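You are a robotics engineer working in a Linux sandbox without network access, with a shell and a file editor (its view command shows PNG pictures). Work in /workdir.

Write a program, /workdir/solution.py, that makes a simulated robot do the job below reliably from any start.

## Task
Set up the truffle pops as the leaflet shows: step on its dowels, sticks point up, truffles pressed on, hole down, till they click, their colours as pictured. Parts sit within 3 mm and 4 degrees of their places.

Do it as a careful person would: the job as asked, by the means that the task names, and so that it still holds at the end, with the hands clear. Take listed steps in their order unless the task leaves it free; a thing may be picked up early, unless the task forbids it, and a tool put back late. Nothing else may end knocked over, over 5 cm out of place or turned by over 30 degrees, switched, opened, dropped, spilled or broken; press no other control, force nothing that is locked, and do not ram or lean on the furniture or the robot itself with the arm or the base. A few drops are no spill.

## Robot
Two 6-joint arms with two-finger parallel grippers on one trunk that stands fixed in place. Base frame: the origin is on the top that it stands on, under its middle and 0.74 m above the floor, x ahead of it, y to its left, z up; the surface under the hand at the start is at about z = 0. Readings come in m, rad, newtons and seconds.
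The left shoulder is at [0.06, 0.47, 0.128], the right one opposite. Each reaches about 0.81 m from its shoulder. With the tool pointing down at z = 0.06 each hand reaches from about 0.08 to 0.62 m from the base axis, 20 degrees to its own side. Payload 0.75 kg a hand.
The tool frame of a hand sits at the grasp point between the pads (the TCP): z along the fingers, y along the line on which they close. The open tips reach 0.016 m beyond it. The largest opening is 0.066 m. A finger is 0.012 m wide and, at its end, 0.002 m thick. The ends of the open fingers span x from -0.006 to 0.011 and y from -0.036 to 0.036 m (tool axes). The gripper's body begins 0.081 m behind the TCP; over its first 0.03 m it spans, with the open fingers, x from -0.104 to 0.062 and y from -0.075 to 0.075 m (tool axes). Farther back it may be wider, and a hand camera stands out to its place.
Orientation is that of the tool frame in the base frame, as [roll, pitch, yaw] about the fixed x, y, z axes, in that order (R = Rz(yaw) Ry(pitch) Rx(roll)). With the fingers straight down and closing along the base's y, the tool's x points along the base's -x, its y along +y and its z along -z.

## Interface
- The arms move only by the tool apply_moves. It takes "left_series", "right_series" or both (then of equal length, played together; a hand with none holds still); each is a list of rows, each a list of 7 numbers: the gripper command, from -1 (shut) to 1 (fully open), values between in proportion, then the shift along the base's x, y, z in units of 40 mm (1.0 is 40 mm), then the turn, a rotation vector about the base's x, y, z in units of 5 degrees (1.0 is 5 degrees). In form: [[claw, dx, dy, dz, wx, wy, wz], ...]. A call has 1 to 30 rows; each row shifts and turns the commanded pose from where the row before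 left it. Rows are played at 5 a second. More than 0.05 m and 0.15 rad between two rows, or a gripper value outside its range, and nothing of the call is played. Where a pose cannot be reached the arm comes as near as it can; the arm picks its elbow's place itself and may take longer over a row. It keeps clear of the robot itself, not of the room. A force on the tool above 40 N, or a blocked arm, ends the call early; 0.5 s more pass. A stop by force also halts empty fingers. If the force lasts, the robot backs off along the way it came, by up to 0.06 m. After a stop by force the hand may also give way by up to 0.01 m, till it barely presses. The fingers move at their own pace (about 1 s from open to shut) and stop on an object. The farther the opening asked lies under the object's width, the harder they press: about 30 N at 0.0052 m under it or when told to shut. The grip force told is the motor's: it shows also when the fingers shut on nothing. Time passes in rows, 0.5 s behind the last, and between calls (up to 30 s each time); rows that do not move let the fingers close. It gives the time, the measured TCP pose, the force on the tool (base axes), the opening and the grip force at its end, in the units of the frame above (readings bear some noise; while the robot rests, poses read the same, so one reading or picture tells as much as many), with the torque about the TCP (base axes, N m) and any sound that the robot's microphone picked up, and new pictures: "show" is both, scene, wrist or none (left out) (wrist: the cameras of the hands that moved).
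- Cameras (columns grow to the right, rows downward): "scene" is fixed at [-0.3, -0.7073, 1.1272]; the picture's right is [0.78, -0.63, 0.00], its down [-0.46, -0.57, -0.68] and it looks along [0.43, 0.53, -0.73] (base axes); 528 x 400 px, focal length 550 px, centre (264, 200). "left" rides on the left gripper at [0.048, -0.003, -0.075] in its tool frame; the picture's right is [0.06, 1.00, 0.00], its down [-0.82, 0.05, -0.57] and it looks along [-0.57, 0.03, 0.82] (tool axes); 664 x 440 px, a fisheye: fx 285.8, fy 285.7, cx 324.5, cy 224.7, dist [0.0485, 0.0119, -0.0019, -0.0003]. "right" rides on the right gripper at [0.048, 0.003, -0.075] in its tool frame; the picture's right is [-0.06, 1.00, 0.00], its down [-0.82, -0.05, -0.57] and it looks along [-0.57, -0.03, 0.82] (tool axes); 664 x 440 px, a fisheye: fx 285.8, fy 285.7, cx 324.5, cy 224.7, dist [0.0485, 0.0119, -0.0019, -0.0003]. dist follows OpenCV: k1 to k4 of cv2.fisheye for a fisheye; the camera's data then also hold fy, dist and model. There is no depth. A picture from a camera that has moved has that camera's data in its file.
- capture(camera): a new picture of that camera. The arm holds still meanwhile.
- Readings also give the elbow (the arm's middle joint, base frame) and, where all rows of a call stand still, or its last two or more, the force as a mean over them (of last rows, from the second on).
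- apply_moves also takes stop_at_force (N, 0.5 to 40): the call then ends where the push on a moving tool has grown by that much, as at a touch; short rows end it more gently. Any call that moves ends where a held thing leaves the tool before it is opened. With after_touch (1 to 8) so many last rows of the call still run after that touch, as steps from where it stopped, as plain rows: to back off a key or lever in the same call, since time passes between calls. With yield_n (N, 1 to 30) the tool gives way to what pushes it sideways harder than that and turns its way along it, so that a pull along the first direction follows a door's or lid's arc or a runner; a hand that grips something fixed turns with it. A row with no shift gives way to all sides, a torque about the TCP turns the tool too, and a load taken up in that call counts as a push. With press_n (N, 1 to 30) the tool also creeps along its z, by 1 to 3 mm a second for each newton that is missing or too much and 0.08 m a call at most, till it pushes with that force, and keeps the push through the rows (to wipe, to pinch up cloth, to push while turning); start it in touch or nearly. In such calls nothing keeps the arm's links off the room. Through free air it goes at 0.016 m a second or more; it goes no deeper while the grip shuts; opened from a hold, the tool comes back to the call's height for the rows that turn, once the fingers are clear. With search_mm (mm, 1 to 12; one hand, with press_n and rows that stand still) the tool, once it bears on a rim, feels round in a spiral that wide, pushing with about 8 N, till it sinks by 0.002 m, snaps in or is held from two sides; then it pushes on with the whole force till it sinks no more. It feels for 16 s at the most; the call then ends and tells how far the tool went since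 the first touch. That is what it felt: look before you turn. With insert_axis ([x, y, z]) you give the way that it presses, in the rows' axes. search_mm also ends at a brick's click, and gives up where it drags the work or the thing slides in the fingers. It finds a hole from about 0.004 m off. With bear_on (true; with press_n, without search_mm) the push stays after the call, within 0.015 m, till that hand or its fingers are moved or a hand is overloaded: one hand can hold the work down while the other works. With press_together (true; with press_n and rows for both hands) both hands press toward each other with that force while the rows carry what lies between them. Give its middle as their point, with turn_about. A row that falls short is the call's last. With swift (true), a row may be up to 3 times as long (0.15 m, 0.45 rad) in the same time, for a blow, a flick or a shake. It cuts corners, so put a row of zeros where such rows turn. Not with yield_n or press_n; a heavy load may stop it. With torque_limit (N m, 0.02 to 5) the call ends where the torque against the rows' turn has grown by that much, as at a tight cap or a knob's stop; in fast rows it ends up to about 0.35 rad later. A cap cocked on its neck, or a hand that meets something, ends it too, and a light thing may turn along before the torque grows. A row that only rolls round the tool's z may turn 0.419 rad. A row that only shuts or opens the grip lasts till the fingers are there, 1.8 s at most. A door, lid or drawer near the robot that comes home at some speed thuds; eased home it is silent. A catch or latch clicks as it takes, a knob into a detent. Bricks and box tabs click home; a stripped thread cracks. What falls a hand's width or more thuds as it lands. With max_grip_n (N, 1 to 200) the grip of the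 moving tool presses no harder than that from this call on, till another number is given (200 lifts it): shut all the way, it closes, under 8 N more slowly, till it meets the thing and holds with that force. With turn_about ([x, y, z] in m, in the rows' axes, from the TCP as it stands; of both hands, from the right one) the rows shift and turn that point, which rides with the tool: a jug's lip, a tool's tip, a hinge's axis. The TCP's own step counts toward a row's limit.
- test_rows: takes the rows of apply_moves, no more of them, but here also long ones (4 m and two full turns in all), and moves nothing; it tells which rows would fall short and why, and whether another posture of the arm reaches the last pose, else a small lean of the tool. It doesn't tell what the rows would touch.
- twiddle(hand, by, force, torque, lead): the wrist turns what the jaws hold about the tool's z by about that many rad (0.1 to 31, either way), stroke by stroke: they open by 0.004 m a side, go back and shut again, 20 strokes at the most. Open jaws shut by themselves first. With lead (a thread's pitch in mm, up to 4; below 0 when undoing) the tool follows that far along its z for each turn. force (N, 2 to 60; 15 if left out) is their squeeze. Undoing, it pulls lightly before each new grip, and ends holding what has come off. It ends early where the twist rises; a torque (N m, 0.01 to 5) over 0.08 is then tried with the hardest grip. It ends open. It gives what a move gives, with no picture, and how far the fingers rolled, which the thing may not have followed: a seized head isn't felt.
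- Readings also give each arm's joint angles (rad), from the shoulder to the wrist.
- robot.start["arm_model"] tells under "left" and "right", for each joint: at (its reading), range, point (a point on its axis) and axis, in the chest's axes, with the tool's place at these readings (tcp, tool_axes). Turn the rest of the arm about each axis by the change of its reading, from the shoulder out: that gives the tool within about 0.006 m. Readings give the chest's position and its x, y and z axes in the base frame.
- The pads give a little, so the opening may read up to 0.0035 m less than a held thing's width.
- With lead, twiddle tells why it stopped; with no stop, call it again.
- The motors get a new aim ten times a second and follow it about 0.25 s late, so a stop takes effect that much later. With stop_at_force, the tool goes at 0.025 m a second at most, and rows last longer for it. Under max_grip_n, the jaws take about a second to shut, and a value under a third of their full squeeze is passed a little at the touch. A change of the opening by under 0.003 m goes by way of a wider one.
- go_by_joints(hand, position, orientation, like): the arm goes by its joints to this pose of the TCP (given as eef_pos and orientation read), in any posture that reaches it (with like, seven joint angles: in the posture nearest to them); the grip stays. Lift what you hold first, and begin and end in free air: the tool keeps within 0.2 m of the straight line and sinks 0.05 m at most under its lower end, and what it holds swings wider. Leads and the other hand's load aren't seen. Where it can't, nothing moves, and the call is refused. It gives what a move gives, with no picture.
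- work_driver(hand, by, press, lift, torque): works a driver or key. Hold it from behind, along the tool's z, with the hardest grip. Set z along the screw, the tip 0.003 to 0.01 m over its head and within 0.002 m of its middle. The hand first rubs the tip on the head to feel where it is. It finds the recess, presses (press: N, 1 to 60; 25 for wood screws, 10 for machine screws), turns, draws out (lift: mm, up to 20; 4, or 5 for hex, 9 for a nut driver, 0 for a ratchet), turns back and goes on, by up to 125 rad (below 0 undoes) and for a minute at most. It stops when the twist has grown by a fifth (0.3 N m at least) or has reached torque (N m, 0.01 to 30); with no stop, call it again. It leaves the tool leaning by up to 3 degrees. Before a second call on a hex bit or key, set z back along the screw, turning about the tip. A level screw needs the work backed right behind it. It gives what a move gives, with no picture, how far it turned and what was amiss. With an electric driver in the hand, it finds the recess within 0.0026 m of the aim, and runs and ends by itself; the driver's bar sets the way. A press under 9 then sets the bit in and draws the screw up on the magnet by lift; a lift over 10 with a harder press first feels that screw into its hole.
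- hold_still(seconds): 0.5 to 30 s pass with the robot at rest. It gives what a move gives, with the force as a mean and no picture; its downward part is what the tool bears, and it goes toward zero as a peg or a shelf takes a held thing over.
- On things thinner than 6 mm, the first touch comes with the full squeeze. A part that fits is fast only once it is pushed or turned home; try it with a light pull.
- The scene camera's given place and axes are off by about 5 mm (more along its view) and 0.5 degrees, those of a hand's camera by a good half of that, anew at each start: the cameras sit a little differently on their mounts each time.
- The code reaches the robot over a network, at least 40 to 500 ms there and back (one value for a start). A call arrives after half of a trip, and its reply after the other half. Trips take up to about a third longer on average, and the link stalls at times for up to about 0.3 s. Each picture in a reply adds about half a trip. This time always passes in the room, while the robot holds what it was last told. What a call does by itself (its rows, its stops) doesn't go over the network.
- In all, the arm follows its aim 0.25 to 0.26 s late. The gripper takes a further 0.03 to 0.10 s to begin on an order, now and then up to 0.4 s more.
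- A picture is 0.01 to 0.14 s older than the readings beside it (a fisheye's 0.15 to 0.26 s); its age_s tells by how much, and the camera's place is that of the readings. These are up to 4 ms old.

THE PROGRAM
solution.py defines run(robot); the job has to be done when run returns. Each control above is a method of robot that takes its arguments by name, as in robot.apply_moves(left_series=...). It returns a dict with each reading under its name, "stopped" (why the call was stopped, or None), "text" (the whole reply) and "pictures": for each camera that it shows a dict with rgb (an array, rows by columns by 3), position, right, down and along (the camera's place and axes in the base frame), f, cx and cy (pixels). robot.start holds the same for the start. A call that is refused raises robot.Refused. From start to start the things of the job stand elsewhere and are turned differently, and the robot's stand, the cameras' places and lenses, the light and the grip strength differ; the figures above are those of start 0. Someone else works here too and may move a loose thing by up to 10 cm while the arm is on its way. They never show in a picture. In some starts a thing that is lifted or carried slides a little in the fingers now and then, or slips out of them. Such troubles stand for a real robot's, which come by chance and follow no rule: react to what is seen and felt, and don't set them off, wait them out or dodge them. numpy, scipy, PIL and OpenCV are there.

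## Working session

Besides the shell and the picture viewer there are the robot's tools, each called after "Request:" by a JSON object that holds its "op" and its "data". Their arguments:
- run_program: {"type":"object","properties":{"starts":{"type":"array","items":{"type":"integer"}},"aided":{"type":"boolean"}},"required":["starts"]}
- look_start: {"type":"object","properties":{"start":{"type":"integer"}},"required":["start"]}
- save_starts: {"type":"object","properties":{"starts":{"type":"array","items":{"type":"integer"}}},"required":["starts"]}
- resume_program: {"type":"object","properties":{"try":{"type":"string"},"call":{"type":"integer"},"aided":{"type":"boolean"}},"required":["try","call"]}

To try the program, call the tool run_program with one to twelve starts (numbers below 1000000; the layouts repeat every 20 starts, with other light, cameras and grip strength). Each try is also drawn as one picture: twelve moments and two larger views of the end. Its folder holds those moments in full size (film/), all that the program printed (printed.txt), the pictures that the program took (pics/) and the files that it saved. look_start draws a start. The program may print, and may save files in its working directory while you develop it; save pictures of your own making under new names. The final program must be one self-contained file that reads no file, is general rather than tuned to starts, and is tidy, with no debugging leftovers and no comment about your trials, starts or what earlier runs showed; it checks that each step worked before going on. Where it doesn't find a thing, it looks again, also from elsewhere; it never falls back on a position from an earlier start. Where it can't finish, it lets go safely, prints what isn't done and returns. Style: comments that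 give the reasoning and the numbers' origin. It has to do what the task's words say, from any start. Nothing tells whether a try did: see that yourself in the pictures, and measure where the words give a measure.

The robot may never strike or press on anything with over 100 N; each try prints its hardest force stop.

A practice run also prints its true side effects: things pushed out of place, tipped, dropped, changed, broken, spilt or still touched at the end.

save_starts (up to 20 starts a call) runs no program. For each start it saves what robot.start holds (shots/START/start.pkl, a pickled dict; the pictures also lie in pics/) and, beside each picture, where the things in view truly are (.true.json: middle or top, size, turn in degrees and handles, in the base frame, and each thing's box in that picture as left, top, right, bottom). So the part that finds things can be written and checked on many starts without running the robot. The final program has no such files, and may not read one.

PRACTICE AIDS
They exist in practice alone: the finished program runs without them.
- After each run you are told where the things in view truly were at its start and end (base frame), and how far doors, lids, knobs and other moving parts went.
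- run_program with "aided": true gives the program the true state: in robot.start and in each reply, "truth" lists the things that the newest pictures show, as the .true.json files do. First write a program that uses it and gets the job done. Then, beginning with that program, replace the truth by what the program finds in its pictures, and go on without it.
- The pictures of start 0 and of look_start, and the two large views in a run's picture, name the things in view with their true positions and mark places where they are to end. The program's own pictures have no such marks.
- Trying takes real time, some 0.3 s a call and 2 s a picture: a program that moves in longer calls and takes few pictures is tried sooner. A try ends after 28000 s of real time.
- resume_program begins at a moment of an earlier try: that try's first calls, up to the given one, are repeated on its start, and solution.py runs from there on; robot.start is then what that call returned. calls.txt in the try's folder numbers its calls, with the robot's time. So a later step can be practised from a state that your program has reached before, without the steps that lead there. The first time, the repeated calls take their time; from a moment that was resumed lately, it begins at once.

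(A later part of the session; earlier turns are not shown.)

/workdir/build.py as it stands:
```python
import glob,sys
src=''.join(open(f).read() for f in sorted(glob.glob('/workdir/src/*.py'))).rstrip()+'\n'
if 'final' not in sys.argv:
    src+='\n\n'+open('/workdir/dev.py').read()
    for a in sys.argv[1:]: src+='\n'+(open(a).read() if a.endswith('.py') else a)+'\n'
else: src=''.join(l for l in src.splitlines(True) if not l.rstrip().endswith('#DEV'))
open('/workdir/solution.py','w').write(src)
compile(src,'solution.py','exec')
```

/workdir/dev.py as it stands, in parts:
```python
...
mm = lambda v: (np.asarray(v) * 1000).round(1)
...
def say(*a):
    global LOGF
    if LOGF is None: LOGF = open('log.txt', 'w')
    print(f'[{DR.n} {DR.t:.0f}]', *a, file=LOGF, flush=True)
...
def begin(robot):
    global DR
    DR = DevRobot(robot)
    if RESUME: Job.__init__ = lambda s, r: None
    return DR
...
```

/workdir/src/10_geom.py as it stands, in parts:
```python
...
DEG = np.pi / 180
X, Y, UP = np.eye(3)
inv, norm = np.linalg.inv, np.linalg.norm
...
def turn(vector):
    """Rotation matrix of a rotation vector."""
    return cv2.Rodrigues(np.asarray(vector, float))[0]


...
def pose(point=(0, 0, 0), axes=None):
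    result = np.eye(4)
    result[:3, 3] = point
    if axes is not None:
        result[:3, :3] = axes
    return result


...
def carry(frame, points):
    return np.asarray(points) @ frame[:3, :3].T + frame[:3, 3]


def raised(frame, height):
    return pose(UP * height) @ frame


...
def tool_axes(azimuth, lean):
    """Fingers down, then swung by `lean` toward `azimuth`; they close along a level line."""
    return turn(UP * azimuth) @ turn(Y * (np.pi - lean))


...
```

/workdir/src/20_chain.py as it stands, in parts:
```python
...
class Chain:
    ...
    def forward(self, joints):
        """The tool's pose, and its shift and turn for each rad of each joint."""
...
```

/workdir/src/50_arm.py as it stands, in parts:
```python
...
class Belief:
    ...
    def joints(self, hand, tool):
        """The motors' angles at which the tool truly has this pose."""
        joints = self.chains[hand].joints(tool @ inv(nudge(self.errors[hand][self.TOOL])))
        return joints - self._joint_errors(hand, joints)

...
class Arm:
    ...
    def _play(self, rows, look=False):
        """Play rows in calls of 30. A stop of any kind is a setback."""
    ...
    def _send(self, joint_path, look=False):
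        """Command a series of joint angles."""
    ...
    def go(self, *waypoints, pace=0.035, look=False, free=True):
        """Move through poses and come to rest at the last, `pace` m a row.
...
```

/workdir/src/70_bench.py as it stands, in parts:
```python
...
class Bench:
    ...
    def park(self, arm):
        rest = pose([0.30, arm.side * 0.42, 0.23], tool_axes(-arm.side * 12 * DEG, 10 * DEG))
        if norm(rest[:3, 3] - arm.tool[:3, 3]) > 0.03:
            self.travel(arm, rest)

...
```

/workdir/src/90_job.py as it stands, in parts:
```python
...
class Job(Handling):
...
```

```bash
cd /workdir && grep -v ' fit ' runs/010_start4/log.txt | cut -c1-190
```

```text
[21 74] SURVEY ['almond', 'raspberry', 'cocoa', 'almond', 'raspberry', 'cocoa', 'almond', 'raspberry'] [ 0.531 -0.142  0.058] 8 37 TRUE d[ 0.8  0.4 -6.3] z0.034 yaw-89.0 tilt0
[21 74]    merit 19.8
[28 90]    grip step tries 2 miss [-0.7 -1.2 -2. ] opening 0.0436
[30 94]    merit 3.7
[32 98]      settle [1.1 3.4 8.5]
[33 100]      settle [1.2 1.2 4.4]
[34 102]      settle [ 0.3 -0.5  1.3]
[35 105]    load moved [-1.   0.3  0.4] [ 0.  -3.3  0.1]
[35 105]    over [-2.8 -2.2  6.6] [ 0.2 -3.  -0.3] [-0.4 -0.7 -0.4] TRUE d[-0.1  2.1 -0. ] z0.062 yaw91.0 tilt3
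[36 107]    load moved [1.5 0.3 0.9] [ 0.2 -0.7 -0.3]
[36 107]    over [ 0.1 -1.5  0.6] [-0.1 -0.4 -0.1] [0.7 0.3 1.5] TRUE d[ 0.7  0.1 -1.1] z0.055 yaw91.0 tilt0
[39 111]    merit 24.4
[39 111] STICK left holder 7 -> 3 lean 25
[44 123]    grip stick tries 1 miss [ 1.9  0.5 -0.1] opening 0.0036
[46 127]    load moved [11.1 -0.   3.8] [ 0.  -8.5  0. ]
[46 127]    merit 9.3
[47 132]    load moved [-10.8  -0.9  -0.8] [-0.7  7.8  0. ]
[49 136]    load moved [-1.3  0.   0. ] [0. 1. 0.]
[49 136]      settle [-1.2  3.1  0.1]
[50 138]      settle [-0.9 -0.1 -5.7]
[51 140]      settle [-0.3  0.6  2.2]
[52 142]    over [0.  0.1 9.8] [ 0.4 -0.7 -0. ] [-1.1  3.1 -3. ] TRUE d[ 0.5  0.6 -1.1] z0.111 yaw-123.0 tilt1
[53 144]    over [-1.8  0.2  3.5] [ 0.3 -0.2 -0.3] [-1.2  5.1 -0.9] TRUE d[1.1 0.4 0.4] z0.106 yaw-122.0 tilt1
[54 146]    over [-1.  0.  1.] [ 0.3 -0.2 -0.1] [-3.2  3.5 -0.8] TRUE d[ 1.   0.1 -0. ] z0.103 yaw-121.0 tilt1
[57 151]    point 3 [-0.  0.  0.] 0.49 0.42 TRUE d[ 0.6  1.3 -0.1] z0.102 yaw-121.0 tilt0
[57 151]    merit 28.4
[57 151] STICK left holder 6 -> 2 lean 15
[61 162]    grip stick tries 1 miss [-1.7 -0.5  2.1] opening 0.004
[63 166]    load moved [2.3 0.3 0.5] [ 0.2 -1.7  0. ]
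[63 166]    merit 14.4
[66 174]      settle [-1.1  1.7 -4. ]
[67 176]      settle [-2.2 -0.2 -1.8]
[68 178]      settle [0.3 0.5 0. ]
[69 181]    over [ 4.7  0.9 19.7] [ 0.2 -1.4  0. ] [ 0.5 -2.9  2.7] TRUE d[ 0.2  1.1 -1.9] z0.12 yaw-119.0 tilt1
[69 181]    MISSED stick 0
[71 185]    load moved [-1.3  0.   0. ] [0. 1. 0.]
[71 185]      settle [ 1.4 -0.   6.9]
[72 187]      settle [-0.7  2.7 -6.3]
[73 189]      settle [-0.2 -0.3 -0.9]
[74 191]    load moved [ 0.9 -0.   1.5] [ 0.  -0.7 -0. ]
[74 191]    over [ 7.5 -0.3 20.2] [-0.1 -1.8  0.1] [-1.   0.3  2.8] TRUE d[-0.1  1.9 -2.3] z0.12 yaw-119.0 tilt2
[74 191]    MISSED stick 0.002
[76 195]    load moved [-3.3 -0.  -0.9] [0.  2.4 0. ]
[76 195]      settle [-2.3  4.4 -1.6]
[77 197]      settle [-0.5  1.7  1.9]
[78 199]      settle [-0.7  0.7 -0.7]
[79 201]      settle [-0.8  0.8  2.2]
[80 203]      settle [ 1.2 -0.8  0.8]
[81 205]      settle [-0.2  0.6 -0.5]
[82 207]    over [-1.8 -0.4 10.1] [-0.3 -1.   0.1] [ 0.6 -0.5 -0.7] TRUE d[ 0.9  0.1 -1.2] z0.111 yaw-118.0 tilt1
[83 209]    over [2.3 0.6 3.8] [ 0.2 -1.5 -0.2] [ 1.4 -1.2  0.9] TRUE d[ 0.3  1.2 -1.8] z0.104 yaw-118.0 tilt1
[84 211]    over [2.1 0.3 1.7] [ 0.1 -1.3 -0.2] [ 1.6 -1.1  2.9] TRUE d[ 0.6  1.5 -1.8] z0.102 yaw-118.0 tilt2
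[87 216]    point 2 [-0.3  0.6 -0. ] 0.53 0.48 TRUE d[ 0.9  1.2 -0. ] z0.102 yaw-118.0 tilt0
[87 216]    merit 30.3
[87 216] STICK left holder 5 -> 1 lean 5
[91 226]    grip stick tries 1 miss [-1.4  1.2  0.1] opening 0.0036
[93 230]    load moved [-8.9  0.9 -1.5] [ 0.7  6.4 -0. ]
[93 230]    merit 14.6
[94 233]    load moved [ 9.6 -0.9  3.6] [-0.7 -7.4 -0. ]
[96 237]      settle [ 0.2  0.7 -4.5]
[97 239]      settle [ 0.   0.2 -4.5]
[98 241]    over [-1.5  0.1 10.2] [-0.   1.5  0.2] [ 0.1  1.2 -2.1] TRUE d[ 0.1  0.6 -0.5] z0.112 yaw-89.0 tilt1
[99 243]    over [0.  0.4 1. ] [-0.4 -0.2  0. ] [ 3.1 -6.1  3.3] TRUE d[-0.4  0.6 -1.4] z0.102 yaw-89.0 tilt0
[102 248]    point 1 [ 0.3  1.6 -0. ] 0.47 0.35 TRUE d[ 0.5  1.3 -0.4] z0.102 yaw-89.0 tilt0
[102 248]    merit 30.6
[102 248] STICK left holder 4 -> 0 lean 5
[107 259]    grip stick tries 2 miss [-1.2 -0.7  2. ] opening 0.004
[109 263]    load moved [-8.9 -0.3 -1.5] [-0.2  6.4  0. ]
[109 263]    merit 14.6
[110 265]    load moved [10.   0.3  3.2] [ 0.2 -7.6  0. ]
[112 269]    load moved [-1.3  0.   0. ] [0. 1. 0.]
[112 269]      settle [0.3 1.4 1.8]
[113 271]      settle [-0.3  0.3 -1.9]
[114 274]    load moved [-0.3  0.   5. ] [-0.   0.2  0. ]
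[114 274]    over [ 2.8  0.1 21.3] [ 0.3 -1.   0. ] [ 2.4 -3.   7.7] TRUE d[-0.3  0.1 -2.5] z0.12 yaw-104.0 tilt1
[114 274]    MISSED stick 0
[116 277]    load moved [-2.2  0.  -0.5] [0.  1.6 0. ]
[116 277]      settle [-0.2  1.7  0.9]
[117 279]      settle [-0.6  1.  -2.3]
[118 281]      settle [0.4 0.  1. ]
[119 284]    load moved [-0.3  0.   5.5] [0.  0.2 0. ]
[119 284]    over [ 7.7 -0.3 22.1] [-0.3 -1.3 -0. ] [ 1.  -2.3  8.2] TRUE d[-1.8  1.3 -3.4] z0.12 yaw-104.0 tilt4
[119 284]    MISSED stick 0.002
[121 287]    load moved [-5.3 -0.3 -0.8] [-0.2  3.8  0. ]
[121 287]      settle [-3.2  4.1 -0.2]
[122 289]      settle [ 0.2 -0.3 -4.3]
[123 291]    over [-0.1  0.5 10.1] [-0.4 -0.   0. ] [ 1.3 -3.6  0.4] TRUE d[ 0.1 -0.5 -1.9] z0.11 yaw-104.0 tilt1
[124 294]    load moved [ 0.9 -0.3  1. ] [-0.2 -0.7 -0. ]
[124 294]    over [2.3 0.5 2.9] [-0.6 -1.5  0.2] [-0.2  1.5  2.2] TRUE d[-0.8  0.4 -2.9] z0.102 yaw-104.0 tilt2
[125 295]    over [1.8 0.4 2.7] [ 0.  -0.7 -0.1] [-0.5  1.8  3.8] TRUE d[-0.3  0.7 -2.6] z0.102 yaw-104.0 tilt2
[126 297]    load moved [-0.   0.3  3. ] [ 0.2 -0.  -0. ]
[126 297]    over [3.7 0.6 2.6] [ 0.1 -1.3 -0.1] [ 0.9 -0.3  6.1] TRUE d[-0.6  0.6 -2.7] z0.102 yaw-104.0 tilt3
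[126 297] SETBACK the stick doesn't go right down
[133 316]    merit 14.9
[135 327]    load moved [-2.  -0.3 -1. ] [-0.2  1.4  0. ]
[137 331]      settle [-0.8  0.3 -1.6]
[138 333]      settle [-0.8  0.9 -3.5]
[139 335]      settle [ 1.7 -2.8  1.3]
[140 337]      settle [-0.7  0.5 -0.3]
[141 339]    over [-0.9  0.3 10.6] [ 0.3  0.4 -0.1] [ 1.1 -1.4  1.5] TRUE d[ 0.  -1.2 -1.6] z0.111 yaw-104.0 tilt1
[142 341]    over [0.3 0.4 1.9] [-0.1  0.1  0.1] [-1.1  0.7  3.1] TRUE d[ 0.1 -0.4 -1.9] z0.102 yaw-104.0 tilt2
[145 346]    point 0 [ 0.  1. -0.] 0.47 0.37 TRUE d[-1.   0.8  0.1] z0.102 yaw-104.0 tilt0
[145 346]    merit 27.5
[145 346] STICK left holder 3 -> 7 lean 15
[149 355]    grip stick tries 1 miss [-0.9  0.8  1. ] opening 0.004
[151 359]    load moved [ 4.5 -0.   1.1] [ 0.  -3.3 -0. ]
[151 359]    merit 14.4
[152 365]    load moved [-9.5  0.  16.7] [0.  8.8 0. ]
[154 369]    load moved [  2.3  -0.3 -16. ] [-0.2 -1.4 -0. ]
[154 369]      settle [ 0.4 -4.8 -4.9]
[155 371]    load moved [-4.9  0.  13.2] [0.  4.3 0. ]
[155 371]      settle [-0.8 10.5 10.1]
[156 373]    load moved [  5.   -0.3 -12.9] [-0.2 -3.1 -0. ]
[156 373]      settle [  1.4  -4.8 -15.7]
[157 375]    load moved [-1.7  0.3 -1. ] [ 0.2  1.2 -0. ]
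[157 375]      settle [-0.9  3.  -0.8]
[158 377]      settle [ 1.1  1.4 -6.4]
[159 379]    load moved [-1.3 -0.   0. ] [ 0.  1. -0.]
[159 379]      settle [ 0.2  1.2 -2.9]
[160 382]    over [-0.9  0.1 10.4] [ 0.5  0.5 -0. ] [-1.   1.  -1.5] TRUE d[0.8 0.6 0.3] z0.083 yaw-121.0 tilt1
[161 384]    over [ 0.4 -0.4 -0.6] [-0.  -0.3  0.1] [ 2.8 -9.   2. ] TRUE d[0.9 1.1 0.2] z0.072 yaw-120.0 tilt0
[164 388]    point 7 [ 0.3  0.  -0. ] 0.46 0.41 TRUE d[ 0.6  0.9 -0.3] z0.072 yaw-120.0 tilt0
[164 388]    merit 30.0
[164 388] STICK left holder 2 -> 6 lean 5
[168 399]    grip stick tries 1 miss [-2.   0.9  1. ] opening 0.0036
[170 403]    load moved [-9.9  0.3 -1.4] [ 0.2  7.1 -0. ]
[170 403]    merit 14.7
[171 408]    load moved [10.2  0.3  3.7] [ 0.2 -7.8  0. ]
[173 412]      settle [1.  0.5 1.4]
[174 414]      settle [ 0.3  2.3 -0.4]
[175 416]      settle [-0.2 -0.1 -1.8]
[176 418]    load moved [0.9 0.6 1. ] [ 0.5 -0.7  0. ]
[176 418]    over [ 1.4 -0.  11. ] [ 0.7 -0.8 -0. ] [-0.1  0.1  0.2] TRUE d[ 0.9  0.6 -2.3] z0.081 yaw-122.0 tilt1
[177 421]    over [ 1.7 -0.3  2.4] [-0.2 -0.8  0.2] [-1.4  2.9  2.6] TRUE d[ 0.8  0.5 -2.8] z0.072 yaw-121.0 tilt1
[178 422]    load moved [ 0.6 -0.3  2. ] [-0.2 -0.5 -0. ]
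[178 422]    over [ 4.1 -0.3  3. ] [-0.3 -1.7  0. ] [-0.3  0.7  4.1] TRUE d[ 0.2  2.1 -3.4] z0.072 yaw-121.0 tilt2
[179 425]    over [ 5.5 -0.1  3.6] [ 0.3 -2.3  0. ] [-0.7 -0.7  7.9] TRUE d[ 0.3  2.4 -3.9] z0.072 yaw-120.0 tilt3
[179 425] SETBACK the stick doesn't go right down
[186 445]    merit 14.7
[188 456]    load moved [-7.6  0.  -1.6] [0.  5.5 0. ]
[190 460]      settle [ 0.5  1.8 -0.1]
[191 462]      settle [-1.1  1.7  2.2]
[192 464]      settle [0.2 1.  2.8]
[193 466]      settle [-1.1  0.1  1.1]
[194 468]      settle [ 1.2 -1.3  0.2]
[195 470]      settle [-0.2  0.3 -0.7]
[196 473]    over [-1.4 -0.   9.7] [ 0.1  0.  -0.1] [-2.7  9.1 -0.9] TRUE d[ 0.5 -0.2 -1.1] z0.081 yaw-120.0 tilt0
[197 475]    load moved [-0.9  0.3  1. ] [0.2 0.7 0. ]
[197 475]    over [ 2.1 -0.1  2.3] [ 0.6 -0.   0.1] [ 0.2 -2.3  5.2] TRUE d[ 0.9  0.9 -2.7] z0.072 yaw-119.0 tilt3
[198 476]    over [ 3.3 -0.2  2.6] [-0.  -0.5  0.1] [ 1.1 -2.2  6.4] TRUE d[ 0.1  1.7 -2.9] z0.072 yaw-119.0 tilt3
[199 479]    load moved [-0.6 -0.   4.5] [ 0.   0.5 -0. ]
[199 479]    over [ 3.9 -0.1  2. ] [-0.2 -0.7  0.1] [-0.4 -1.2  3.8] TRUE d[-0.2  1.7 -2.2] z0.072 yaw-119.0 tilt3
[199 479] SETBACK the stick doesn't go right down
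[206 499]    merit 14.9
[208 510]    load moved [-2.  -0.3 -1. ] [-0.2  1.4  0. ]
[210 514]      settle [ 0.2  2.4 -0.4]
[211 516]      settle [0.1 0.5 5.1]
[212 519]    over [-0.  -0.  10.4] [ 0.4 -0.5  0.1] [-1.3  2.5 -1.2] TRUE d[ 0.3  1.1 -1.6] z0.081 yaw-118.0 tilt1
[213 521]    over [ 0.7 -0.2  1.1] [ 0.  -1.1 -0.1] [-1.4  6.1 -0.1] TRUE d[ 0.1  1.4 -1.3] z0.072 yaw-118.0 tilt0
[216 525]    point 6 [ 0.3 -0.3 -0. ] 0.47 0.45 TRUE d[-0.3  1.1 -0.2] z0.072 yaw-118.0 tilt0
[216 525]    merit 29.9
[216 525] STICK left holder 1 -> 5 lean 5
[220 536]    grip stick tries 1 miss [-0.6 -0.   0.8] opening 0.0036
[222 540]    load moved [-9.3  0.3 -1.5] [ 0.2  6.7 -0. ]
[222 540]    merit 14.4
[223 544]    load moved [ 9.9 -0.   3.7] [ 0.  -7.6 -0. ]
[225 548]      settle [-0.   1.5  1.4]
[226 550]      settle [ 0.9  0.7 -1.1]
[227 552]      settle [0.2 0.8 0.1]
[228 555]    over [-0.1 -0.  10.3] [ 0.3 -0.5  0.1] [ 0.1 -0.5  0.4] TRUE d[ 0.8  0.1 -1.5] z0.081 yaw-104.0 tilt1
[229 557]    over [-0.1 -0.4  1.8] [-0.1 -0.2  0. ] [ 0.6 -2.3  3.6] TRUE d[-0.1  0.4 -2. ] z0.072 yaw-104.0 tilt1
[232 561]    point 5 [ 0.6 -0.  -0. ] 0.47 0.43 TRUE d[-0.5  1.2 -0.2] z0.072 yaw-104.0 tilt0
[232 561]    merit 29.0
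[232 561] STICK left holder 0 -> 4 lean 5
[237 572]    grip stick tries 2 miss [-1.7 -0.1  0.9] opening 0.004
[239 577]    load moved [1.9 0.  0. ] [ 0.  -1.4 -0. ]
[239 577]    merit 13.3
[242 584]      settle [2.8 1.8 1.4]
[243 586]      settle [-1.  -0.5 -1.1]
[244 588]      settle [-0.2  1.1 -2.6]
[245 590]      settle [-1.5  0.7 -0.5]
[246 592]      settle [ 0.  -0.5  1.3]
[247 595]    over [ 0.9  0.1 10.2] [-0.2 -0.5 -0.1] [ 0.3  1.8 -1.2] TRUE d[-0.9  1.3 -0.2] z0.082 yaw-59.0 tilt0
[248 597]    sight stand False bare 7 edges 599 surprise 0.4
[248 597]    sight stand False bare 7 edges 599 surprise 0.2
[248 597] SETBACK the stand isn't where it was
[254 613]    merit 13.2
[258 626]      settle [ 0.3 -0.6  0.1]
[259 628]      settle [ 0.7  0.4 -1.4]
[260 630]      settle [ 0.4  1.1 -0.6]
[261 632]      settle [-0.6  0.   0.7]
[262 635]    over [ 0.  -0.4 10.1] [-0.1 -0.2  0.1] [ 0.   3.  -0.5] TRUE d[-1.5  0.4 -0.1] z0.082 yaw-59.0 tilt0
[263 637]    sight stand True bare 4 edges 596 surprise 0.4
[263 637]    over [ 1.2 -0.9  0.8] [ 0.3 -0.2 -0. ] [ 1.3 -1.3  5.6] TRUE d[-1.2  0.7 -0.7] z0.072 yaw-59.0 tilt1
[266 642]    point 4 [ 2.9  1.9 -0.1] 0.47 0.48 TRUE d[-1.6  0.8  2.6] z0.072 yaw-59.0 tilt0
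[266 642]    merit 19.9
[269 650]      ball [ 283.  -285.1   32.6] 0.182 0.79 dark 0.86 tilt 0 TRUE d[-1.   0.1  0.4] z0.033 yaw-44.0 tilt0
[269 650]    merit 16.3
[269 650] TRUFFLE right almond -> 0 lean 28
[270 654]      ball [ 282.  -284.3   34.4] 0.129 1.0 dark 0.92 tilt 0 TRUE d[ 0.  -0.7 -1.4] z0.033 yaw-44.0 tilt0
[271 656]      ball [ 282.2 -284.1   33.6] 0.095 0.92 dark 0.92 tilt 0 TRUE d[-0.2 -0.9 -0.6] z0.033 yaw-44.0 tilt0
[272 658]      ball [ 282.2 -284.    33.6] 0.088 0.83 dark 0.97 tilt 0 TRUE d[-0.2 -1.  -0.6] z0.033 yaw-44.0 tilt0
[273 660]    grip truffle tries 1 miss [-0.2  1.1 -0.1] opening 0.0313
[273 660]      ball [ 272.7 -284.4   37.2] 0.078 0.46 dark 0.94 tilt 0 TRUE d[ 9.3 -0.6 -4.2] z0.033 yaw-43.0 tilt0
[275 663]    load moved [ 8.7 -0.3 -3.4] [-0.  0.  0.]
[278 676]    hole left 0 0.67 0.37174988 TRUE d[2.4 1.5 1.9] z0.251 yaw34.0 tilt41
[278 676]    hole off [-0.9 -0.9  0.5] tilt 42
[280 685]    point 0 [ 0.6  0.3 -0. ] 0.46 0.36 TRUE d[-1.5  0.2  1.5] z0.102 yaw-104.0 tilt0
[282 689]      settle [ 1.4 -1.   0.7]
[283 691]      settle [0.2 0.9 1.6]
[284 693]      settle [ 0.6 -0.7 -3.2]
[285 695]      settle [ 0.8 -0.7 -3.8]
[286 697]      settle [-0.2  0.9 -1.6]
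[287 699]    over [1.1 0.8 6.7] [0.  0.1 0.2] [ 0.6  4.3 -1.6] TRUE d[-0.2  1.1 -0.5] z0.156 yaw48.0 tilt2
[288 701]    >> heard: snap
[288 701]    over [0.5 0.3 1.4] [-0.4 -0.5  0.3] [ 0.9  0.8 -0.9] TRUE d[-0.2  1.4 -0.3] z0.151 yaw48.0 tilt2
[291 705]    POP 0 TRUE d[-3.7  1.7  1. ] z0.151 yaw48.0 tilt2
[291 705]    merit 28.3
[294 719]      ball [138.7  10.   31.6] 0.176 1.0 dark 0.99 tilt 0 TRUE d[ 0.3  0.  -2.6] z0.029 yaw-68.0 tilt0
[294 719]    merit 20.3
[294 719] TRUFFLE left raspberry -> 1 lean 5
[295 725]      ball [137.9   9.7  31.9] 0.151 1.0 dark 0.99 tilt 0 TRUE d[ 1.1  0.3 -2.9] z0.029 yaw-68.0 tilt0
[296 727]      ball [138.1   9.4  31.4] 0.107 1.0 dark 0.99 tilt 0 TRUE d[ 0.9  0.6 -2.4] z0.029 yaw-68.0 tilt0
[297 728]      ball [138.2  10.7  31.5] 0.098 1.0 dark 0.95 tilt 0 TRUE d[ 0.8 -0.7 -2.5] z0.029 yaw-68.0 tilt0
[298 730]    grip truffle tries 1 miss [-0.8 -0.7 -0.1] opening 0.0317
[298 730]      ball [138.7  10.7  31. ] 0.099 0.75 dark 0.96 tilt 0 TRUE d[ 0.3  0.3 -2. ] z0.029 yaw-68.0 tilt0
[304 748]    hole right 0 0.58 0.3593759 TRUE d[-1.2 -1.2  0.9] z0.261 yaw-131.0 tilt65
[304 748]    hole off [ 1.5 -2.1 -0.1] tilt 67
[306 758]    point 1 [ 0.6  0.6 -0. ] 0.46 0.47 TRUE d[-0.9  0.7  0.5] z0.102 yaw-89.0 tilt0
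[308 762]      settle [-0.9  0.  -0.5]
[309 764]      settle [ 1.5  0.5 -0.4]
[310 766]      settle [-0.2 -1.  -0.7]
[311 768]      settle [ 0.5  0.5 -1.4]
[312 770]    over [-0.9  0.6  4.5] [-0.2  0.5 -0.2] [ 0.3  0.2 -1.6] TRUE d[-0.8 -0.2 -0.5] z0.155 yaw-83.0 tilt3
[313 772]    >> heard: snap
[313 772]    over [-0.1  0.3  1. ] [-0.1 -0.6 -0. ] [ 3.8 -6.3  4.4] TRUE d[-0.5 -0.5 -0.8] z0.151 yaw-83.0 tilt1
[316 777]    POP 1 TRUE d[-1.5 -2.4  0.5] z0.151 yaw-83.0 tilt2
[316 777]    merit 29.8
[319 787]      ball [ 201.6 -168.5   29.7] 0.183 1.0 dark 1.04 tilt 0 None
[319 787]    merit 29.8
[319 787] TRUFFLE right cocoa -> 2 lean 5
[320 790]      ball [ 200.9 -168.6   30. ] 0.141 1.0 dark 1.03 tilt 0 None
[321 792]      ball [ 200.4 -168.8   30.3] 0.097 1.0 dark 1.03 tilt 0 None
[322 794]      ball [ 200.3 -167.8   30.4] 0.089 0.96 dark 1.02 tilt 0 None
[323 795]    grip truffle tries 1 miss [-1.1  0.9  0.6] opening 0.0317
[323 795]      ball [ 201.1 -168.1   30.2] 0.089 0.83 dark 1.11 tilt 0 None
[328 810]    hole left 0 0.62 0.3149034 None
[328 810]    hole off [-0.3  0.1  0. ] tilt 65
[330 820]    point 2 [-1.3  0.  -0. ] 0.49 0.49 TRUE d[-0.3  0.4  0.4] z0.102 yaw-118.0 tilt0
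[332 824]      settle [-0.7 -1.1 -0.8]
[333 826]      settle [-0.7 -1.3 -2.8]
[334 828]      settle [0.9 0.7 0.6]
[335 830]    sight stand True bare 4 edges 384 surprise 0.6
[335 830]      settle [-0.4  0.6  1.4]
[336 833]    sight stand True bare 6 edges 362 surprise 0.5
[336 833]    over [-0.8  0.5  6.8] [-0.  -0.1 -0.1] [2.8 7.1 0.1] None
[337 835]    >> heard: snap
[337 835]    over [1.4 0.6 1.3] [ 0.1 -0.7 -0. ] [2.1 4.6 3.7] None
[340 839]    POP 2 None
[340 839]    merit 27.4
[341 845]      ball [ 232.9 -412.8   30.9] 0.19 1.0 dark 0.87 tilt 0 None
[341 845]    merit 21.2
[341 845] TRUFFLE right almond -> 3 lean 5
[342 848]      ball [ 232.4 -412.    30.4] 0.145 1.0 dark 0.94 tilt 0 None
[343 850]      ball [ 232.6 -411.2   30. ] 0.098 0.96 dark 1.0 tilt 0 None
[344 852]      ball [ 232.7 -411.2   29.9] 0.089 0.92 dark 1.01 tilt 0 None
[345 853]    grip truffle tries 1 miss [-1.  -0.3  0.5] opening 0.031
[345 853]      ball [ 232.5 -411.7   30.1] 0.089 0.79 dark 1.01 tilt 0 None
[347 857]    load moved [ 0.2 -0.1 -8.5] [0. 0. 0.]
[348 860]    >> stopped in row 12 (right hand): the held thing left the tool; the commanded pose is now the measured one
[348 860] SETBACK the right arm was stopped: stopped in row 12 (right hand): the held thing left the tool; the commanded pose is now the measured one
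[355 875]    merit 30.7
[358 884]      ball [ 381.5 -509.    17.5] 0.195 1.0 dark 0.93 tilt 0 TRUE d[-0.5  1.  -2.5] z0.015 yaw-158.0 tilt83
[358 884]    merit 29.4
[358 884] TRUFFLE right almond -> 3 lean 5
[359 888]      ball [ 381.7 -508.4   16.7] 0.143 1.0 dark 0.95 tilt 0 TRUE d[-0.7  0.4 -1.7] z0.015 yaw-158.0 tilt83
[360 890]      ball [ 381.7 -508.1   15.9] 0.098 1.0 dark 0.9 tilt 0 TRUE d[-0.7  0.1 -0.9] z0.015 yaw-158.0 tilt83
[361 891]      ball [ 382.2 -507.8   15.4] 0.088 1.0 dark 0.9 tilt 0 TRUE d[-1.2 -0.2 -0.4] z0.015 yaw-158.0 tilt83
[362 893]    grip truffle tries 1 miss [-0.8  0.9  0.1] opening 0.0313
[362 893]      ball [ 382.4 -508.8   15.6] 0.088 0.83 dark 0.95 tilt 0 TRUE d[-0.4 -0.2  0.4] z0.016 yaw-163.0 tilt81
[366 907]    hole left 0 0.71 0.93041193 TRUE d[1.1 1.3 1.3] z0.254 yaw90.0 tilt98
[366 907]    hole right 0 0.75 0.9464317 TRUE d[1.1 1.3 1.3] z0.254 yaw90.0 tilt98
[367 911]    >> right hand out of reach, approached as far as the arm can: row 16 (row 16: joint 4 at its end (1 is at the shoulder); short by 0.001 m and 0.087 rad)
[368 912]    hole left 75 0.83 0.8575553 TRUE d[2.2 0.4 0.3] z0.287 yaw75.0 tilt71
[368 912]    hole right 75 0.79 0.9826409 TRUE d[2.2 0.4 0.3] z0.287 yaw75.0 tilt71
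[370 918]    hole left -75 0.88 0.9263483 TRUE d[ 0.2  0.  -2.3] z0.255 yaw-22.0 tilt129
[370 918]    hole right -75 0.71 0.9761224 TRUE d[ 0.2  0.  -2.3] z0.255 yaw-22.0 tilt129
[370 918] LAY [ 330. -200.   29.] tilt 79
[374 932]    laid [ 329.2 -201.3   33.5] [ 2.8  1.1 12.7] TRUE d[-0.2  0.3  0.5] z0.034 yaw-162.0 tilt63
[377 937]    lies TRUE d[-1.2  0.3  0.5] z0.034 yaw-163.0 tilt62
[377 937]    merit -17.5
[378 940]      ball [ 329.3 -202.6   33.6] 0.183 0.75 dark 1.0 tilt 78 TRUE d[-1.3  1.6  0.4] z0.034 yaw-163.0 tilt62
[378 940]    merit -17.5
[378 940] TRUFFLE right almond -> 3 lean -25
[379 944]      ball [ 329.7 -200.9   35.4] 0.149 1.0 dark 0.93 tilt 78 TRUE d[-1.7 -0.1 -1.4] z0.034 yaw-163.0 tilt62
[380 946]      ball [ 329.4 -200.4   34.4] 0.099 1.0 dark 0.94 tilt 78 TRUE d[-1.4 -0.6 -0.4] z0.034 yaw-163.0 tilt62
[381 948]      ball [ 329.  -200.5   34.6] 0.088 0.96 dark 0.94 tilt 78 TRUE d[-1.  -0.5 -0.6] z0.034 yaw-163.0 tilt62
[382 950]    grip truffle tries 1 miss [-1.5 -0.3 -0.6] opening 0.0306
[382 950]      ball [ 328.8 -200.2   35. ] 0.087 0.71 dark 0.94 tilt 78 TRUE d[-0.8 -0.8 -1. ] z0.034 yaw-163.0 tilt62
[384 953]    load moved [ 1.4  1.  -1.8] [0. 0. 0.]
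[386 965]    hole left 0 0.67 0.65536946 TRUE d[2.  0.5 2. ] z0.255 yaw142.0 tilt45
[386 965]    hole right 0 0.83 0.9182391 TRUE d[2.  0.5 2. ] z0.255 yaw142.0 tilt45
[387 969]    >> right hand out of reach, approached as far as the arm can: row 17 (row 17: joint 4 at its end (1 is at the shoulder); short by 0.003 m and 0.105 rad)
[388 970]    hole left 75 0.83 0.6284687 TRUE d[ 3.2 -0.6  0.5] z0.289 yaw105.0 tilt33
[388 970]    hole off [ -5.1 -13.6  -5.9] tilt 34
[388 970] LAY [ 330. -200.   29.] tilt 18
[390 976]    >> right hand out of reach, approached as far as the arm can: row 1 (row 1: the arm can't take that pose from this posture; short by 0.002 m and 0.07 rad)
[391 977]    >> right hand out of reach, approached as far as the arm can: row 2 (row 2: joint 4 at its end (1 is at the shoulder); short by 0.004 m and 0.052 rad)
[392 978]    >> right hand out of reach, approached as far as the arm can: row 1 (row 1: joint 4 at its end (1 is at the shoulder); short by 0.006 m and 0.105 rad)
[393 979]    >> right hand out of reach, approached as far as the arm can: row 1 (row 1: joint 4 at its end (1 is at the shoulder); short by 0.015 m and 0.07 rad)
[394 980]    >> right hand out of reach, approached as far as the arm can: row 1 (row 1: joint 4 at its end (1 is at the shoulder); short by 0.019 m and 0.07 rad)
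[396 992]    laid [ 348.1 -149.5  141.9] [ 0.9  0.3 -4.5] TRUE d[1.9 0.5 1.1] z0.143 yaw118.0 tilt16
[398 995]    >> heard: thud
[399 997]    >> right hand out of reach, approached as far as the arm can: row 6 (row 6: joint 4 at its end (1 is at the shoulder); short by 0.004 m and 0.0 rad)
[399 997]    lies None
[399 997]    merit 29.8
[401 1011]    >> right hand out of reach, approached as far as the arm can: row 22 (row 22: joint 4, 6 at its end (1 is at the shoulder); short by 0.014 m and 0.087 rad)
[401 1011] SETBACK the almond truffle isn't where it was
[401 1011] END False {'holder': set(), 'stand': {0, 1, 2, 3, 4, 5, 6, 7}} {0, 1, 2} cpu 44.042588269
```

```bash
cd /workdir && head -30 runs/010_start9/log.txt | cut -c1-190; head -12 runs/010_start0/log.txt
```

```text
[6 12]       fit l holder e519 h0 s4.0 [-7.7  0.   3.7] [-1.1 -6.1  0.8]
[7 16]       fit l stand e395 h0 s1.8 [-6.6  2.2 -0.5] [ 0.4 -0.5  8.9]
[7 16]       fit l stand e366 h2 s2.3 [17.5 -0.4 -0.4] [-0.9  0.5  8.9]
[7 16]       fit l stand e366 h2 s2.3 [17.5 -0.4 -0.4] [-0.9  0.5  8.9]
[7 16]    sight stand True bare 4 edges 366 surprise 2.3
[23 66] SETBACK the step isn't to be seen
[30 75]       fit l holder e549 h0 s1.6 [-2.5  0.5  2.1] [-0.5 -1.1 -2.8]
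[31 79]       fit l stand e362 h2 s2.1 [14.8 -4.3 -0. ] [-0.5  0.3  8.4]
[31 79]       fit l stand e400 h0 s1.7 [-4.8  5.8  0.1] [ 0.4 -0.3  8.4]
[31 79]       fit l stand e362 h2 s2.1 [14.8 -4.3 -0. ] [-0.5  0.3  8.4]
[31 79]    sight stand True bare 4 edges 362 surprise 2.1
[49 138] SETBACK the step isn't to be seen
[56 147]       fit l holder e550 h0 s1.4 [-3.1  4.5  1.4] [-0.5 -0.5 -3.1]
[57 151]       fit l stand e367 h2 s2.1 [17.3 -4.4 -0.1] [-0.3  0.3  7.8]
[57 151]       fit l stand e408 h0 s1.7 [-6.7  5.9  0. ] [ 0.5 -0.2  7.8]
[57 151]       fit l stand e367 h2 s2.1 [17.3 -4.4 -0.1] [-0.3  0.3  7.8]
[57 151]    sight stand True bare 4 edges 367 surprise 2.1
[74 204] SETBACK the step isn't to be seen
[81 214]       fit l holder e559 h0 s1.3 [-3.1  3.3  1.5] [-0.4 -0.2 -3.4]
[82 218]       fit l stand e371 h2 s1.9 [14.8 -5.1 -0.2] [-0.1  0.2  7.4]
[82 218]       fit l stand e418 h0 s1.6 [-4.8  6.3  0.1] [ 0.5 -0.2  7.4]
[82 218]       fit l stand e371 h2 s1.9 [14.8 -5.1 -0.2] [-0.1  0.2  7.4]
[100 276] SETBACK the step isn't to be seen
[107 285]       fit l holder e563 h0 s1.1 [-3.   2.5  1. ] [-0.4 -0.2 -3.7]
[108 289]       fit l stand e367 h3 s1.8 [13.4 -5.7  0. ] [-0.4  0.2  7.1]
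[108 289]       fit l stand e408 h0 s1.5 [-3.2  6.9  0.1] [ 0.4 -0.1  7.1]
[108 289]       fit l stand e367 h3 s1.8 [13.4 -5.7  0. ] [-0.4  0.2  7.1]
[108 289]    sight stand True bare 4 edges 367 surprise 1.8
[125 342] SETBACK the step isn't to be seen
[132 352]       fit l holder e565 h0 s0.8 [-3.   1.6  0.9] [-0.4  0.   0.1]
[6 14]       fit l holder e528 h0 s1.5 [-1.7  2.6  3.2] [-1.3  1.6 -4.2]
[7 18]       fit l stand e634 h0 s1.5 [ 1.7  0.9 -3.2] [0.6 0.5 1.5]
[7 18]       fit l stand e637 h4 s1.5 [-1.5 -1.4 -3. ] [ 0.4 -0.4  1.5]
[7 18]       fit l stand e637 h4 s1.5 [-1.5 -1.4 -3. ] [ 0.4 -0.4  1.5]
[8 22]       fit l step e477 h6 s2.0 [ 2.2  1.2 -0.3] [-2.   0.1 -1.1]
[8 22]       fit l step e477 h6 s2.0 [-2.2 -1.2 -0.3] [ 2.  -0.1 -1.1]
[8 22]       fit l step e477 h6 s2.0 [ 2.2  1.2 -0.3] [-2.   0.1 -1.1]
[9 27]       fit l stand e673 h3 s0.7 [ 1.1 -1.1 -0.2] [-0.2 -0.3  0.1]
[10 31]       fit l stand e773 h4 s1.7 [ 0.5 -2.2  0.8] [-0.2 -0.9 -0. ]
[11 36]       fit l stand e707 h2 s1.0 [-0.9  0.6  0.7] [-0.   0.3  0. ]
[12 41] SETBACK the right hand can't look at [0.19 0.09 0.04]
[18 50]       fit l holder e544 h0 s0.7 [-0.9  3.9  0.8] [ 0.   0.1 -1.1]
```

```bash
cd /workdir && cat > e_j.py <<'E'
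def run(robot):
    robot=begin(robot); job=Job(robot); a=job.arms[0]; job.park(job.arms[1])
    T=pose([.28,.08,.2],tool_axes(-60*DEG,5*DEG)); a.go(T); a.go(T); a.go(T,free=False)
    q0=a.chain.joints(a.command); D={}
    def send(tag,path):
        a._send([q0+np.array(p)/1000 for p in path]); e=(a.joints-q0)*1000; D.setdefault(tag,[]).append((path[-1],e)); say(tag,np.round(path[-1],1),e.round(1),mm(a.reading[:3,3]-a.chain.forward(q0)[0][:3,3]))
    one=np.ones(6)
    for v in [*range(0,25,3),*range(21,-25,-3),*range(-21,25,3)]: send('stair',[one*v])
    for i in range(5): send('hold',[one*24])
    for i in range(5): send('rep',[one*-20]*2+[one*0]+[one*8]*2+[one*0])
    for i in range(5): send('repslow',[one*-20]*3+[one*v for v in range(-16,9,4)]+[one*8]*3+[one*0])
    for i in range(5): send('repnolet',[one*-20]*3+[one*v for v in range(-16,9,4)])
    for i in range(5): send('dither',[one*v*(-1)**k for k,v in enumerate(np.linspace(14,2,13)) for _ in (0,1)]+[one*0])
E
python3 build.py e_j.py
```

```text
(no output)
```

Request:
{"op": "run_program", "data": {"starts": [4], "aided": true}}

```text
start 4: the program ran to its end; ended at 119 s after 70 calls; force stops 0; side effects: none; picture: runs/011_start4/film.png
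truly, at the start (base frame, m): pop stand middle [0.236, 0.004, 0.034], turned -89.0 degrees; upper step middle [0.432, 0.039, 0.029], turned 96.0 degrees; pop stick middle [0.292, 0.308, 0.07], turned -89.0 degrees; pop stick middle [0.292, 0.266, 0.07], turned -89.0 degrees; pop stick middle [0.293, 0.224, 0.07], turned -89.0 degrees; pop stick middle [0.293, 0.182, 0.07], turned -89.0 degrees; pop stick middle [0.342, 0.308, 0.07], turned -89.0 degrees; pop stick middle [0.342, 0.266, 0.07], turned -89.0 degrees; pop stick middle [0.343, 0.224, 0.07], turned -89.0 degrees; pop stick middle [0.343, 0.182, 0.07], turned -89.0 degrees; raspberry truffle middle [0.209, -0.363, 0.029], turned 103.0 degrees; cocoa truffle middle [0.417, -0.369, 0.03], turned 133.0 degrees; almond truffle middle [0.282, -0.285, 0.033], turned -44.0 degrees; raspberry truffle middle [0.139, 0.01, 0.029], turned -68.0 degrees; almond truffle middle [0.381, -0.508, 0.015], turned -158.0 degrees; raspberry truffle middle [0.469, -0.244, 0.029], turned 101.0 degrees
truly, at the end (base frame, m): pop stand middle [0.236, 0.004, 0.034], turned -89.0 degrees; upper step middle [0.432, 0.039, 0.029], turned 96.0 degrees; pop stick middle [0.292, 0.308, 0.07], turned -89.0 degrees; pop stick middle [0.292, 0.266, 0.07], turned -89.0 degrees; pop stick middle [0.293, 0.224, 0.07], turned -89.0 degrees; pop stick middle [0.293, 0.182, 0.07], turned -89.0 degrees; pop stick middle [0.342, 0.308, 0.07], turned -89.0 degrees; pop stick middle [0.342, 0.266, 0.07], turned -89.0 degrees; pop stick middle [0.343, 0.224, 0.07], turned -89.0 degrees; pop stick middle [0.343, 0.182, 0.07], turned -89.0 degrees; raspberry truffle middle [0.209, -0.363, 0.029], turned 103.0 degrees; cocoa truffle middle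 [0.417, -0.369, 0.03], turned 133.0 degrees; almond truffle middle [0.282, -0.285, 0.033], turned -44.0 degrees; raspberry truffle middle [0.139, 0.01, 0.029], turned -68.0 degrees; almond truffle middle [0.381, -0.508, 0.015], turned -158.0 degrees; raspberry truffle middle [0.469, -0.244, 0.029], turned 101.0 degrees
```

```bash
cd /workdir && cat runs/011_start4/log.txt | sed -E 's/\[ *(-?[0-9.]+)[^]]*\] \[/\1 [/1' | cut -c1-130
```

```text
[5 10] stair 0. [  6.5   3.8   1.7 -10.9  -4.3   4. ] [ 1.1 -0.3 -2.2]
[6 11] stair 3. [ 6.1  4.2  0.7 -8.1  3.4  5.3] [ 0.8  1.  -2.2]
[7 12] stair 6. [ 5.5  4.3  1.4 -5.   4.5  4.4] [ 0.9  1.5 -2.5]
[8 13] stair 9. [ 6.8  4.7  1.8  1.1 10.8  5.1] [ 1.8  3.5 -2.9]
[9 14] stair 12. [ 8.1  4.7 10.3  2.8  7.3  8.2] [ 2.1  4.9 -5.5]
[10 14] stair 15. [11.1  6.9 11.5  9.5 18.8 13.7] [ 3.2  8.3 -7. ]
[11 15] stair 18. [16.2  7.7 16.3  9.2 16.2 20.8] [ 4.9  9.8 -8.8]
[12 16] stair 21. [15.8 11.8 17.3 16.4 24.9 19.9] [  5.1  11.9 -11. ]
[13 17] stair 24. [17.9 12.2 24.4 16.3 19.4 24. ] [  5.7  12.7 -13.3]
[14 18] stair 21. [18.3 13.9 25.1 15.4 25.  24.5] [  5.1  13.7 -14.3]
[15 19] stair 18. [19.5 14.5 22.9 13.3 23.6 23.8] [  5.6  13.1 -13.9]
[16 20] stair 15. [19.5 14.1 21.9 12.3 21.1 24. ] [  5.8  12.4 -13.4]
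[17 20] stair 12. [19.4 15.  17.4  5.2 14.8 22.4] [  5.7   9.7 -12.4]
[18 21] stair 9. [16.3 14.3  7.2  5.3 20.7 18.3] [ 5.   8.2 -9. ]
[19 22] stair 6. [15.4 14.3  6.4 -0.7 17.6 13.8] [ 4.   6.7 -8.7]
[20 23] stair 3. [11.3 13.8  5.8 -0.5  8.7  9.7] [ 3.4  4.2 -8.2]
[21 24] stair 0. [10.4 14.1  4.4 -5.2  7.7  5.3] [ 2.5  3.1 -7.9]
[22 25] stair -3. [ 8.2 13.   3.8 -9.1  0.4  5.5] [ 1.7  0.9 -7.1]
[23 26] stair -6. [  5.7   7.1  -0.2 -13.   -4.7   4.5] [ 0.8 -1.3 -3.1]
[24 26] stair -9. [ -1.1   5.1  -6.6 -13.1  -7.4  -3.3] [-1.1 -4.3 -0.1]
[25 27] stair -12. [ -4.3   2.8  -7.3 -16.7  -9.6  -6. ] [-2.8 -5.7  1.2]
[26 28] stair -15. [ -6.6   3.5 -16.8 -18.3  -2.9 -10.3] [-3.7 -6.9  3.8]
[27 29] stair -18. [-12.2   1.7 -17.2 -18.3  -7.7 -17.7] [-5.5 -8.9  4.9]
[28 30] stair -21. [-15.3  -6.5 -17.1 -19.9 -16.7 -16.4] [ -6.5 -10.7   8.8]
[29 31] stair -24. [-18.9  -6.7 -25.1 -22.9 -12.8 -22.6] [ -8.1 -12.4  11.4]
[30 32] stair -21. [-19.2  -8.3 -22.4 -25.8 -20.9 -21.5] [ -8.3 -13.6  11.5]
[31 33] stair -18. [-19.   -8.2 -24.  -21.3 -12.3 -20. ] [ -8.1 -11.9  11.7]
[32 34] stair -15. [-18.6  -8.4 -20.4 -21.6 -15.6 -17.5] [ -8.  -11.8  10.7]
[33 34] stair -12. [-17.5  -8.5 -17.3 -19.2 -13.4 -14.7] [ -7.6 -10.4   9.7]
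[34 35] stair -9. [-11.7  -8.4 -17.9 -17.2  -3.8  -8.4] [-5.8 -7.4  9.6]
[35 36] stair -6. [ -9.   -7.9 -17.5 -17.    2.5  -1.9] [-5.3 -5.7  9.1]
[36 37] stair -3. [ -7.1  -7.7 -12.5  -8.3   1.4  -0.9] [-3.4 -3.8  7.4]
[37 38] stair 0. [-4.9 -6.9 -2.5 -8.4 -2.5 -0.6] [-3.1 -2.3  3.9]
[38 39] stair 3. [-1.6 -0.6 -0.5 -4.1  6.4  6.2] [-1.9  0.3  0.3]
[39 39] stair 6. [-0.2  0.9  0.3 -2.3  9.   7.4] [-1.3  1.3 -0.7]
[40 40] stair 9. [ 6.9  0.4  3.5 -2.3 10.3  7.5] [ 1.   3.7 -1.5]
[41 41] stair 12. [ 6.6  0.7 12.3  6.9  9.2  6.4] [ 1.7  5.9 -4.4]
[42 42] stair 15. [ 9.9  9.4 10.8  5.7 20.1 10.8] [ 2.1  7.6 -7.9]
[43 43] stair 18. [15.5 10.1 10.7  5.3 21.4 18.4] [ 4.1  9.  -8.2]
[44 44] stair 21. [16.1 14.7 13.7 13.3 28.7 22.5] [  4.8  11.5 -11.2]
[45 44] stair 24. [20.4 15.3 17.7 13.2 25.9 27.9] [  6.3  12.7 -12.7]
[46 45] hold 24. [21.2 16.7 16.4 12.2 27.9 28.7] [  6.4  12.8 -12.9]
[47 46] hold 24. [21.4 16.1 17.9 12.2 27.  28.9] [  6.4  13.  -13.1]
[48 47] hold 24. [21.7 16.  18.4 12.2 26.6 29.2] [  6.5  13.1 -13.2]
[49 48] hold 24. [22.  17.3 17.4 12.2 28.3 29.5] [  6.6  13.2 -13.5]
[50 49] hold 24. [22.2 17.1 18.5 12.2 27.5 29.7] [  6.6  13.3 -13.7]
[51 51] rep 0. [ 2.8  1.5 -5.7 -0.1 11.5  8.2] [0.6 1.5 0.9]
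[52 53] rep 0. [ 7.8  4.6 -7.1 -6.4  7.8  9.7] [2.1 0.9 0. ]
[53 55] rep 0. [ 6.4  3.8 -6.1 -6.2 11.6  7.4] [1.1 1.5 0. ]
[54 57] rep 0. [ 3.   1.1 -1.4 -2.2  5.5  6.6] [ 0.5  1.1 -0.2]
[55 58] rep 0. [ 6.5 -2.5  6.5 -4.3  6.2  8.3] [ 0.5  3.4 -1.1]
[56 62] repslow 0. [ 5.9  1.  -0.5 -3.9  4.8  2.6] [ 1.3  1.6 -0.4]
[57 65] repslow 0. [ 3.8  1.4  0.2 -5.3  3.7  7.7] [ 0.3  0.9 -0.8]
[58 69] repslow 0. [ 6.1  1.9 -2.5 -6.1  5.8  6. ] [ 1.1  1.2 -0.2]
[59 72] repslow 0. [ 3.8  0.2  1.5 -7.3 10.5  7.8] [-0.9  2.2 -0.8]
[60 76] repslow 0. [ 6.6 -2.2  4.6 -3.6  4.9 12.3] [ 1.   2.9 -0.6]
[61 78] repnolet 8. [ 6.  -2.   5.9 -3.4  4.3  9.7] [ 0.7  2.9 -1.1]
[62 81] repnolet 8. [ 6.  -1.4  4.9 -0.6  6.7 11.4] [ 1.1  3.4 -1.1]
[63 84] repnolet 8. [ 7.4 -1.6  2.  -4.7  7.8 13.2] [ 1.1  3.  -0.1]
[64 86] repnolet 8. [ 6.6 -1.3  5.3 -2.5  3.3 10.2] [ 1.3  2.8 -1.2]
[65 89] repnolet 8. [ 5.  -0.7  1.3 -4.5  9.7 10.7] [ 0.1  2.6 -0.3]
[66 95] dither 0. [ 2.   1.   4.9 -5.9 -2.7  4. ] [-0.4  0.2 -2. ]
[67 101] dither 0. [ 2.4  2.9  1.2 -9.   3.1  4.6] [-0.9  0.2 -1.8]
[68 107] dither 0. [ 3.8  0.3  3.8 -9.   1.1  5.1] [-0.5  0.8 -1.4]
[69 113] dither 0. [-0.1  4.8 -0.7 -7.8  1.1  2.1] [-1.2 -1.  -2. ]
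[70 119] dither 0. [-0.3  7.2  1.6 -6.7 -0.6  0.7] [-1.1 -1.  -3.8]
```

```bash
cd /workdir && cat > e_j.py <<'E'
def run(robot):
    robot=begin(robot); job=Job(robot); a=job.arms[0]; job.park(job.arms[1]); rng=np.random.default_rng(0)
    for P,az,lean in (([.28,.08,.2],-60,5),([.26,-.08,.2],-70,30),([.2,.17,.19],-20,10)):
      T=pose(P,tool_axes(az*DEG,lean*DEG)); a.go(T); a.go(T); a.go(T,free=False)
      C=a.command; q0=a.chain.joints(C); foot=carry(inv(C),C[:3,3]-UP*.078); R=turn(UP*q0[0])
      def err(Tg): return (carry(a.reading,foot)-carry(Tg,foot))@R
      if az==-60:
        for i in range(6):
            a._play([[1,0,0,1e-4*(-1)**i,0,0,0]]); say('tiny',mm(a.joints-q0),mm(err(C)))
        for i in range(4):
            a._play([[1,0,0,1e-4*(-1)**i,0,0,0]]*10); say('tiny10',mm(a.joints-q0),mm(err(C)))
        for i in range(4):
            a._play([[1,0,0,.02,0,0,0],[1,0,0,-.02,0,0,0],[1,0,0,0,0,0,0]]); say('small0',mm(a.joints-q0),mm(err(C)))
      d=q0-a.chain.joints(raised(C,.01)); say('dq per 10mm',mm(d)); side=np.where(d>-.001,1,-1)
      for mode in ('keep','half'):
        E=[];F=[]
        for i in range(8):
            Tg=pose(np.r_[rng.uniform(-.002,.002,2),0])@C; J=lambda h:a.chain.joints(raised(Tg,h))
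            L=side*a.SLACK; back=J(.01)-side*(a.PLAY+2*a.SLACK)
            a._send([back,back,J(.009),J(.006)+L,J(.003)+L,J(0)+L]+([] if mode=='keep' else [J(0)+L,J(0)+L/2])); E.append(err(Tg))
            a._send([J(-.003)+L,J(-.006)+L]); F.append(err(raised(Tg,-.006)))
        E=np.array(E);F=np.array(F)
        say(mode,'mean',mm(E.mean(0)),'sd',mm(E.std(0)),'then drift',mm((F-E).mean(0)),'sd drift',mm((F-E).std(0)),'sd F',mm(F.std(0)))
E
python3 build.py e_j.py
```

```text
(no output)
```

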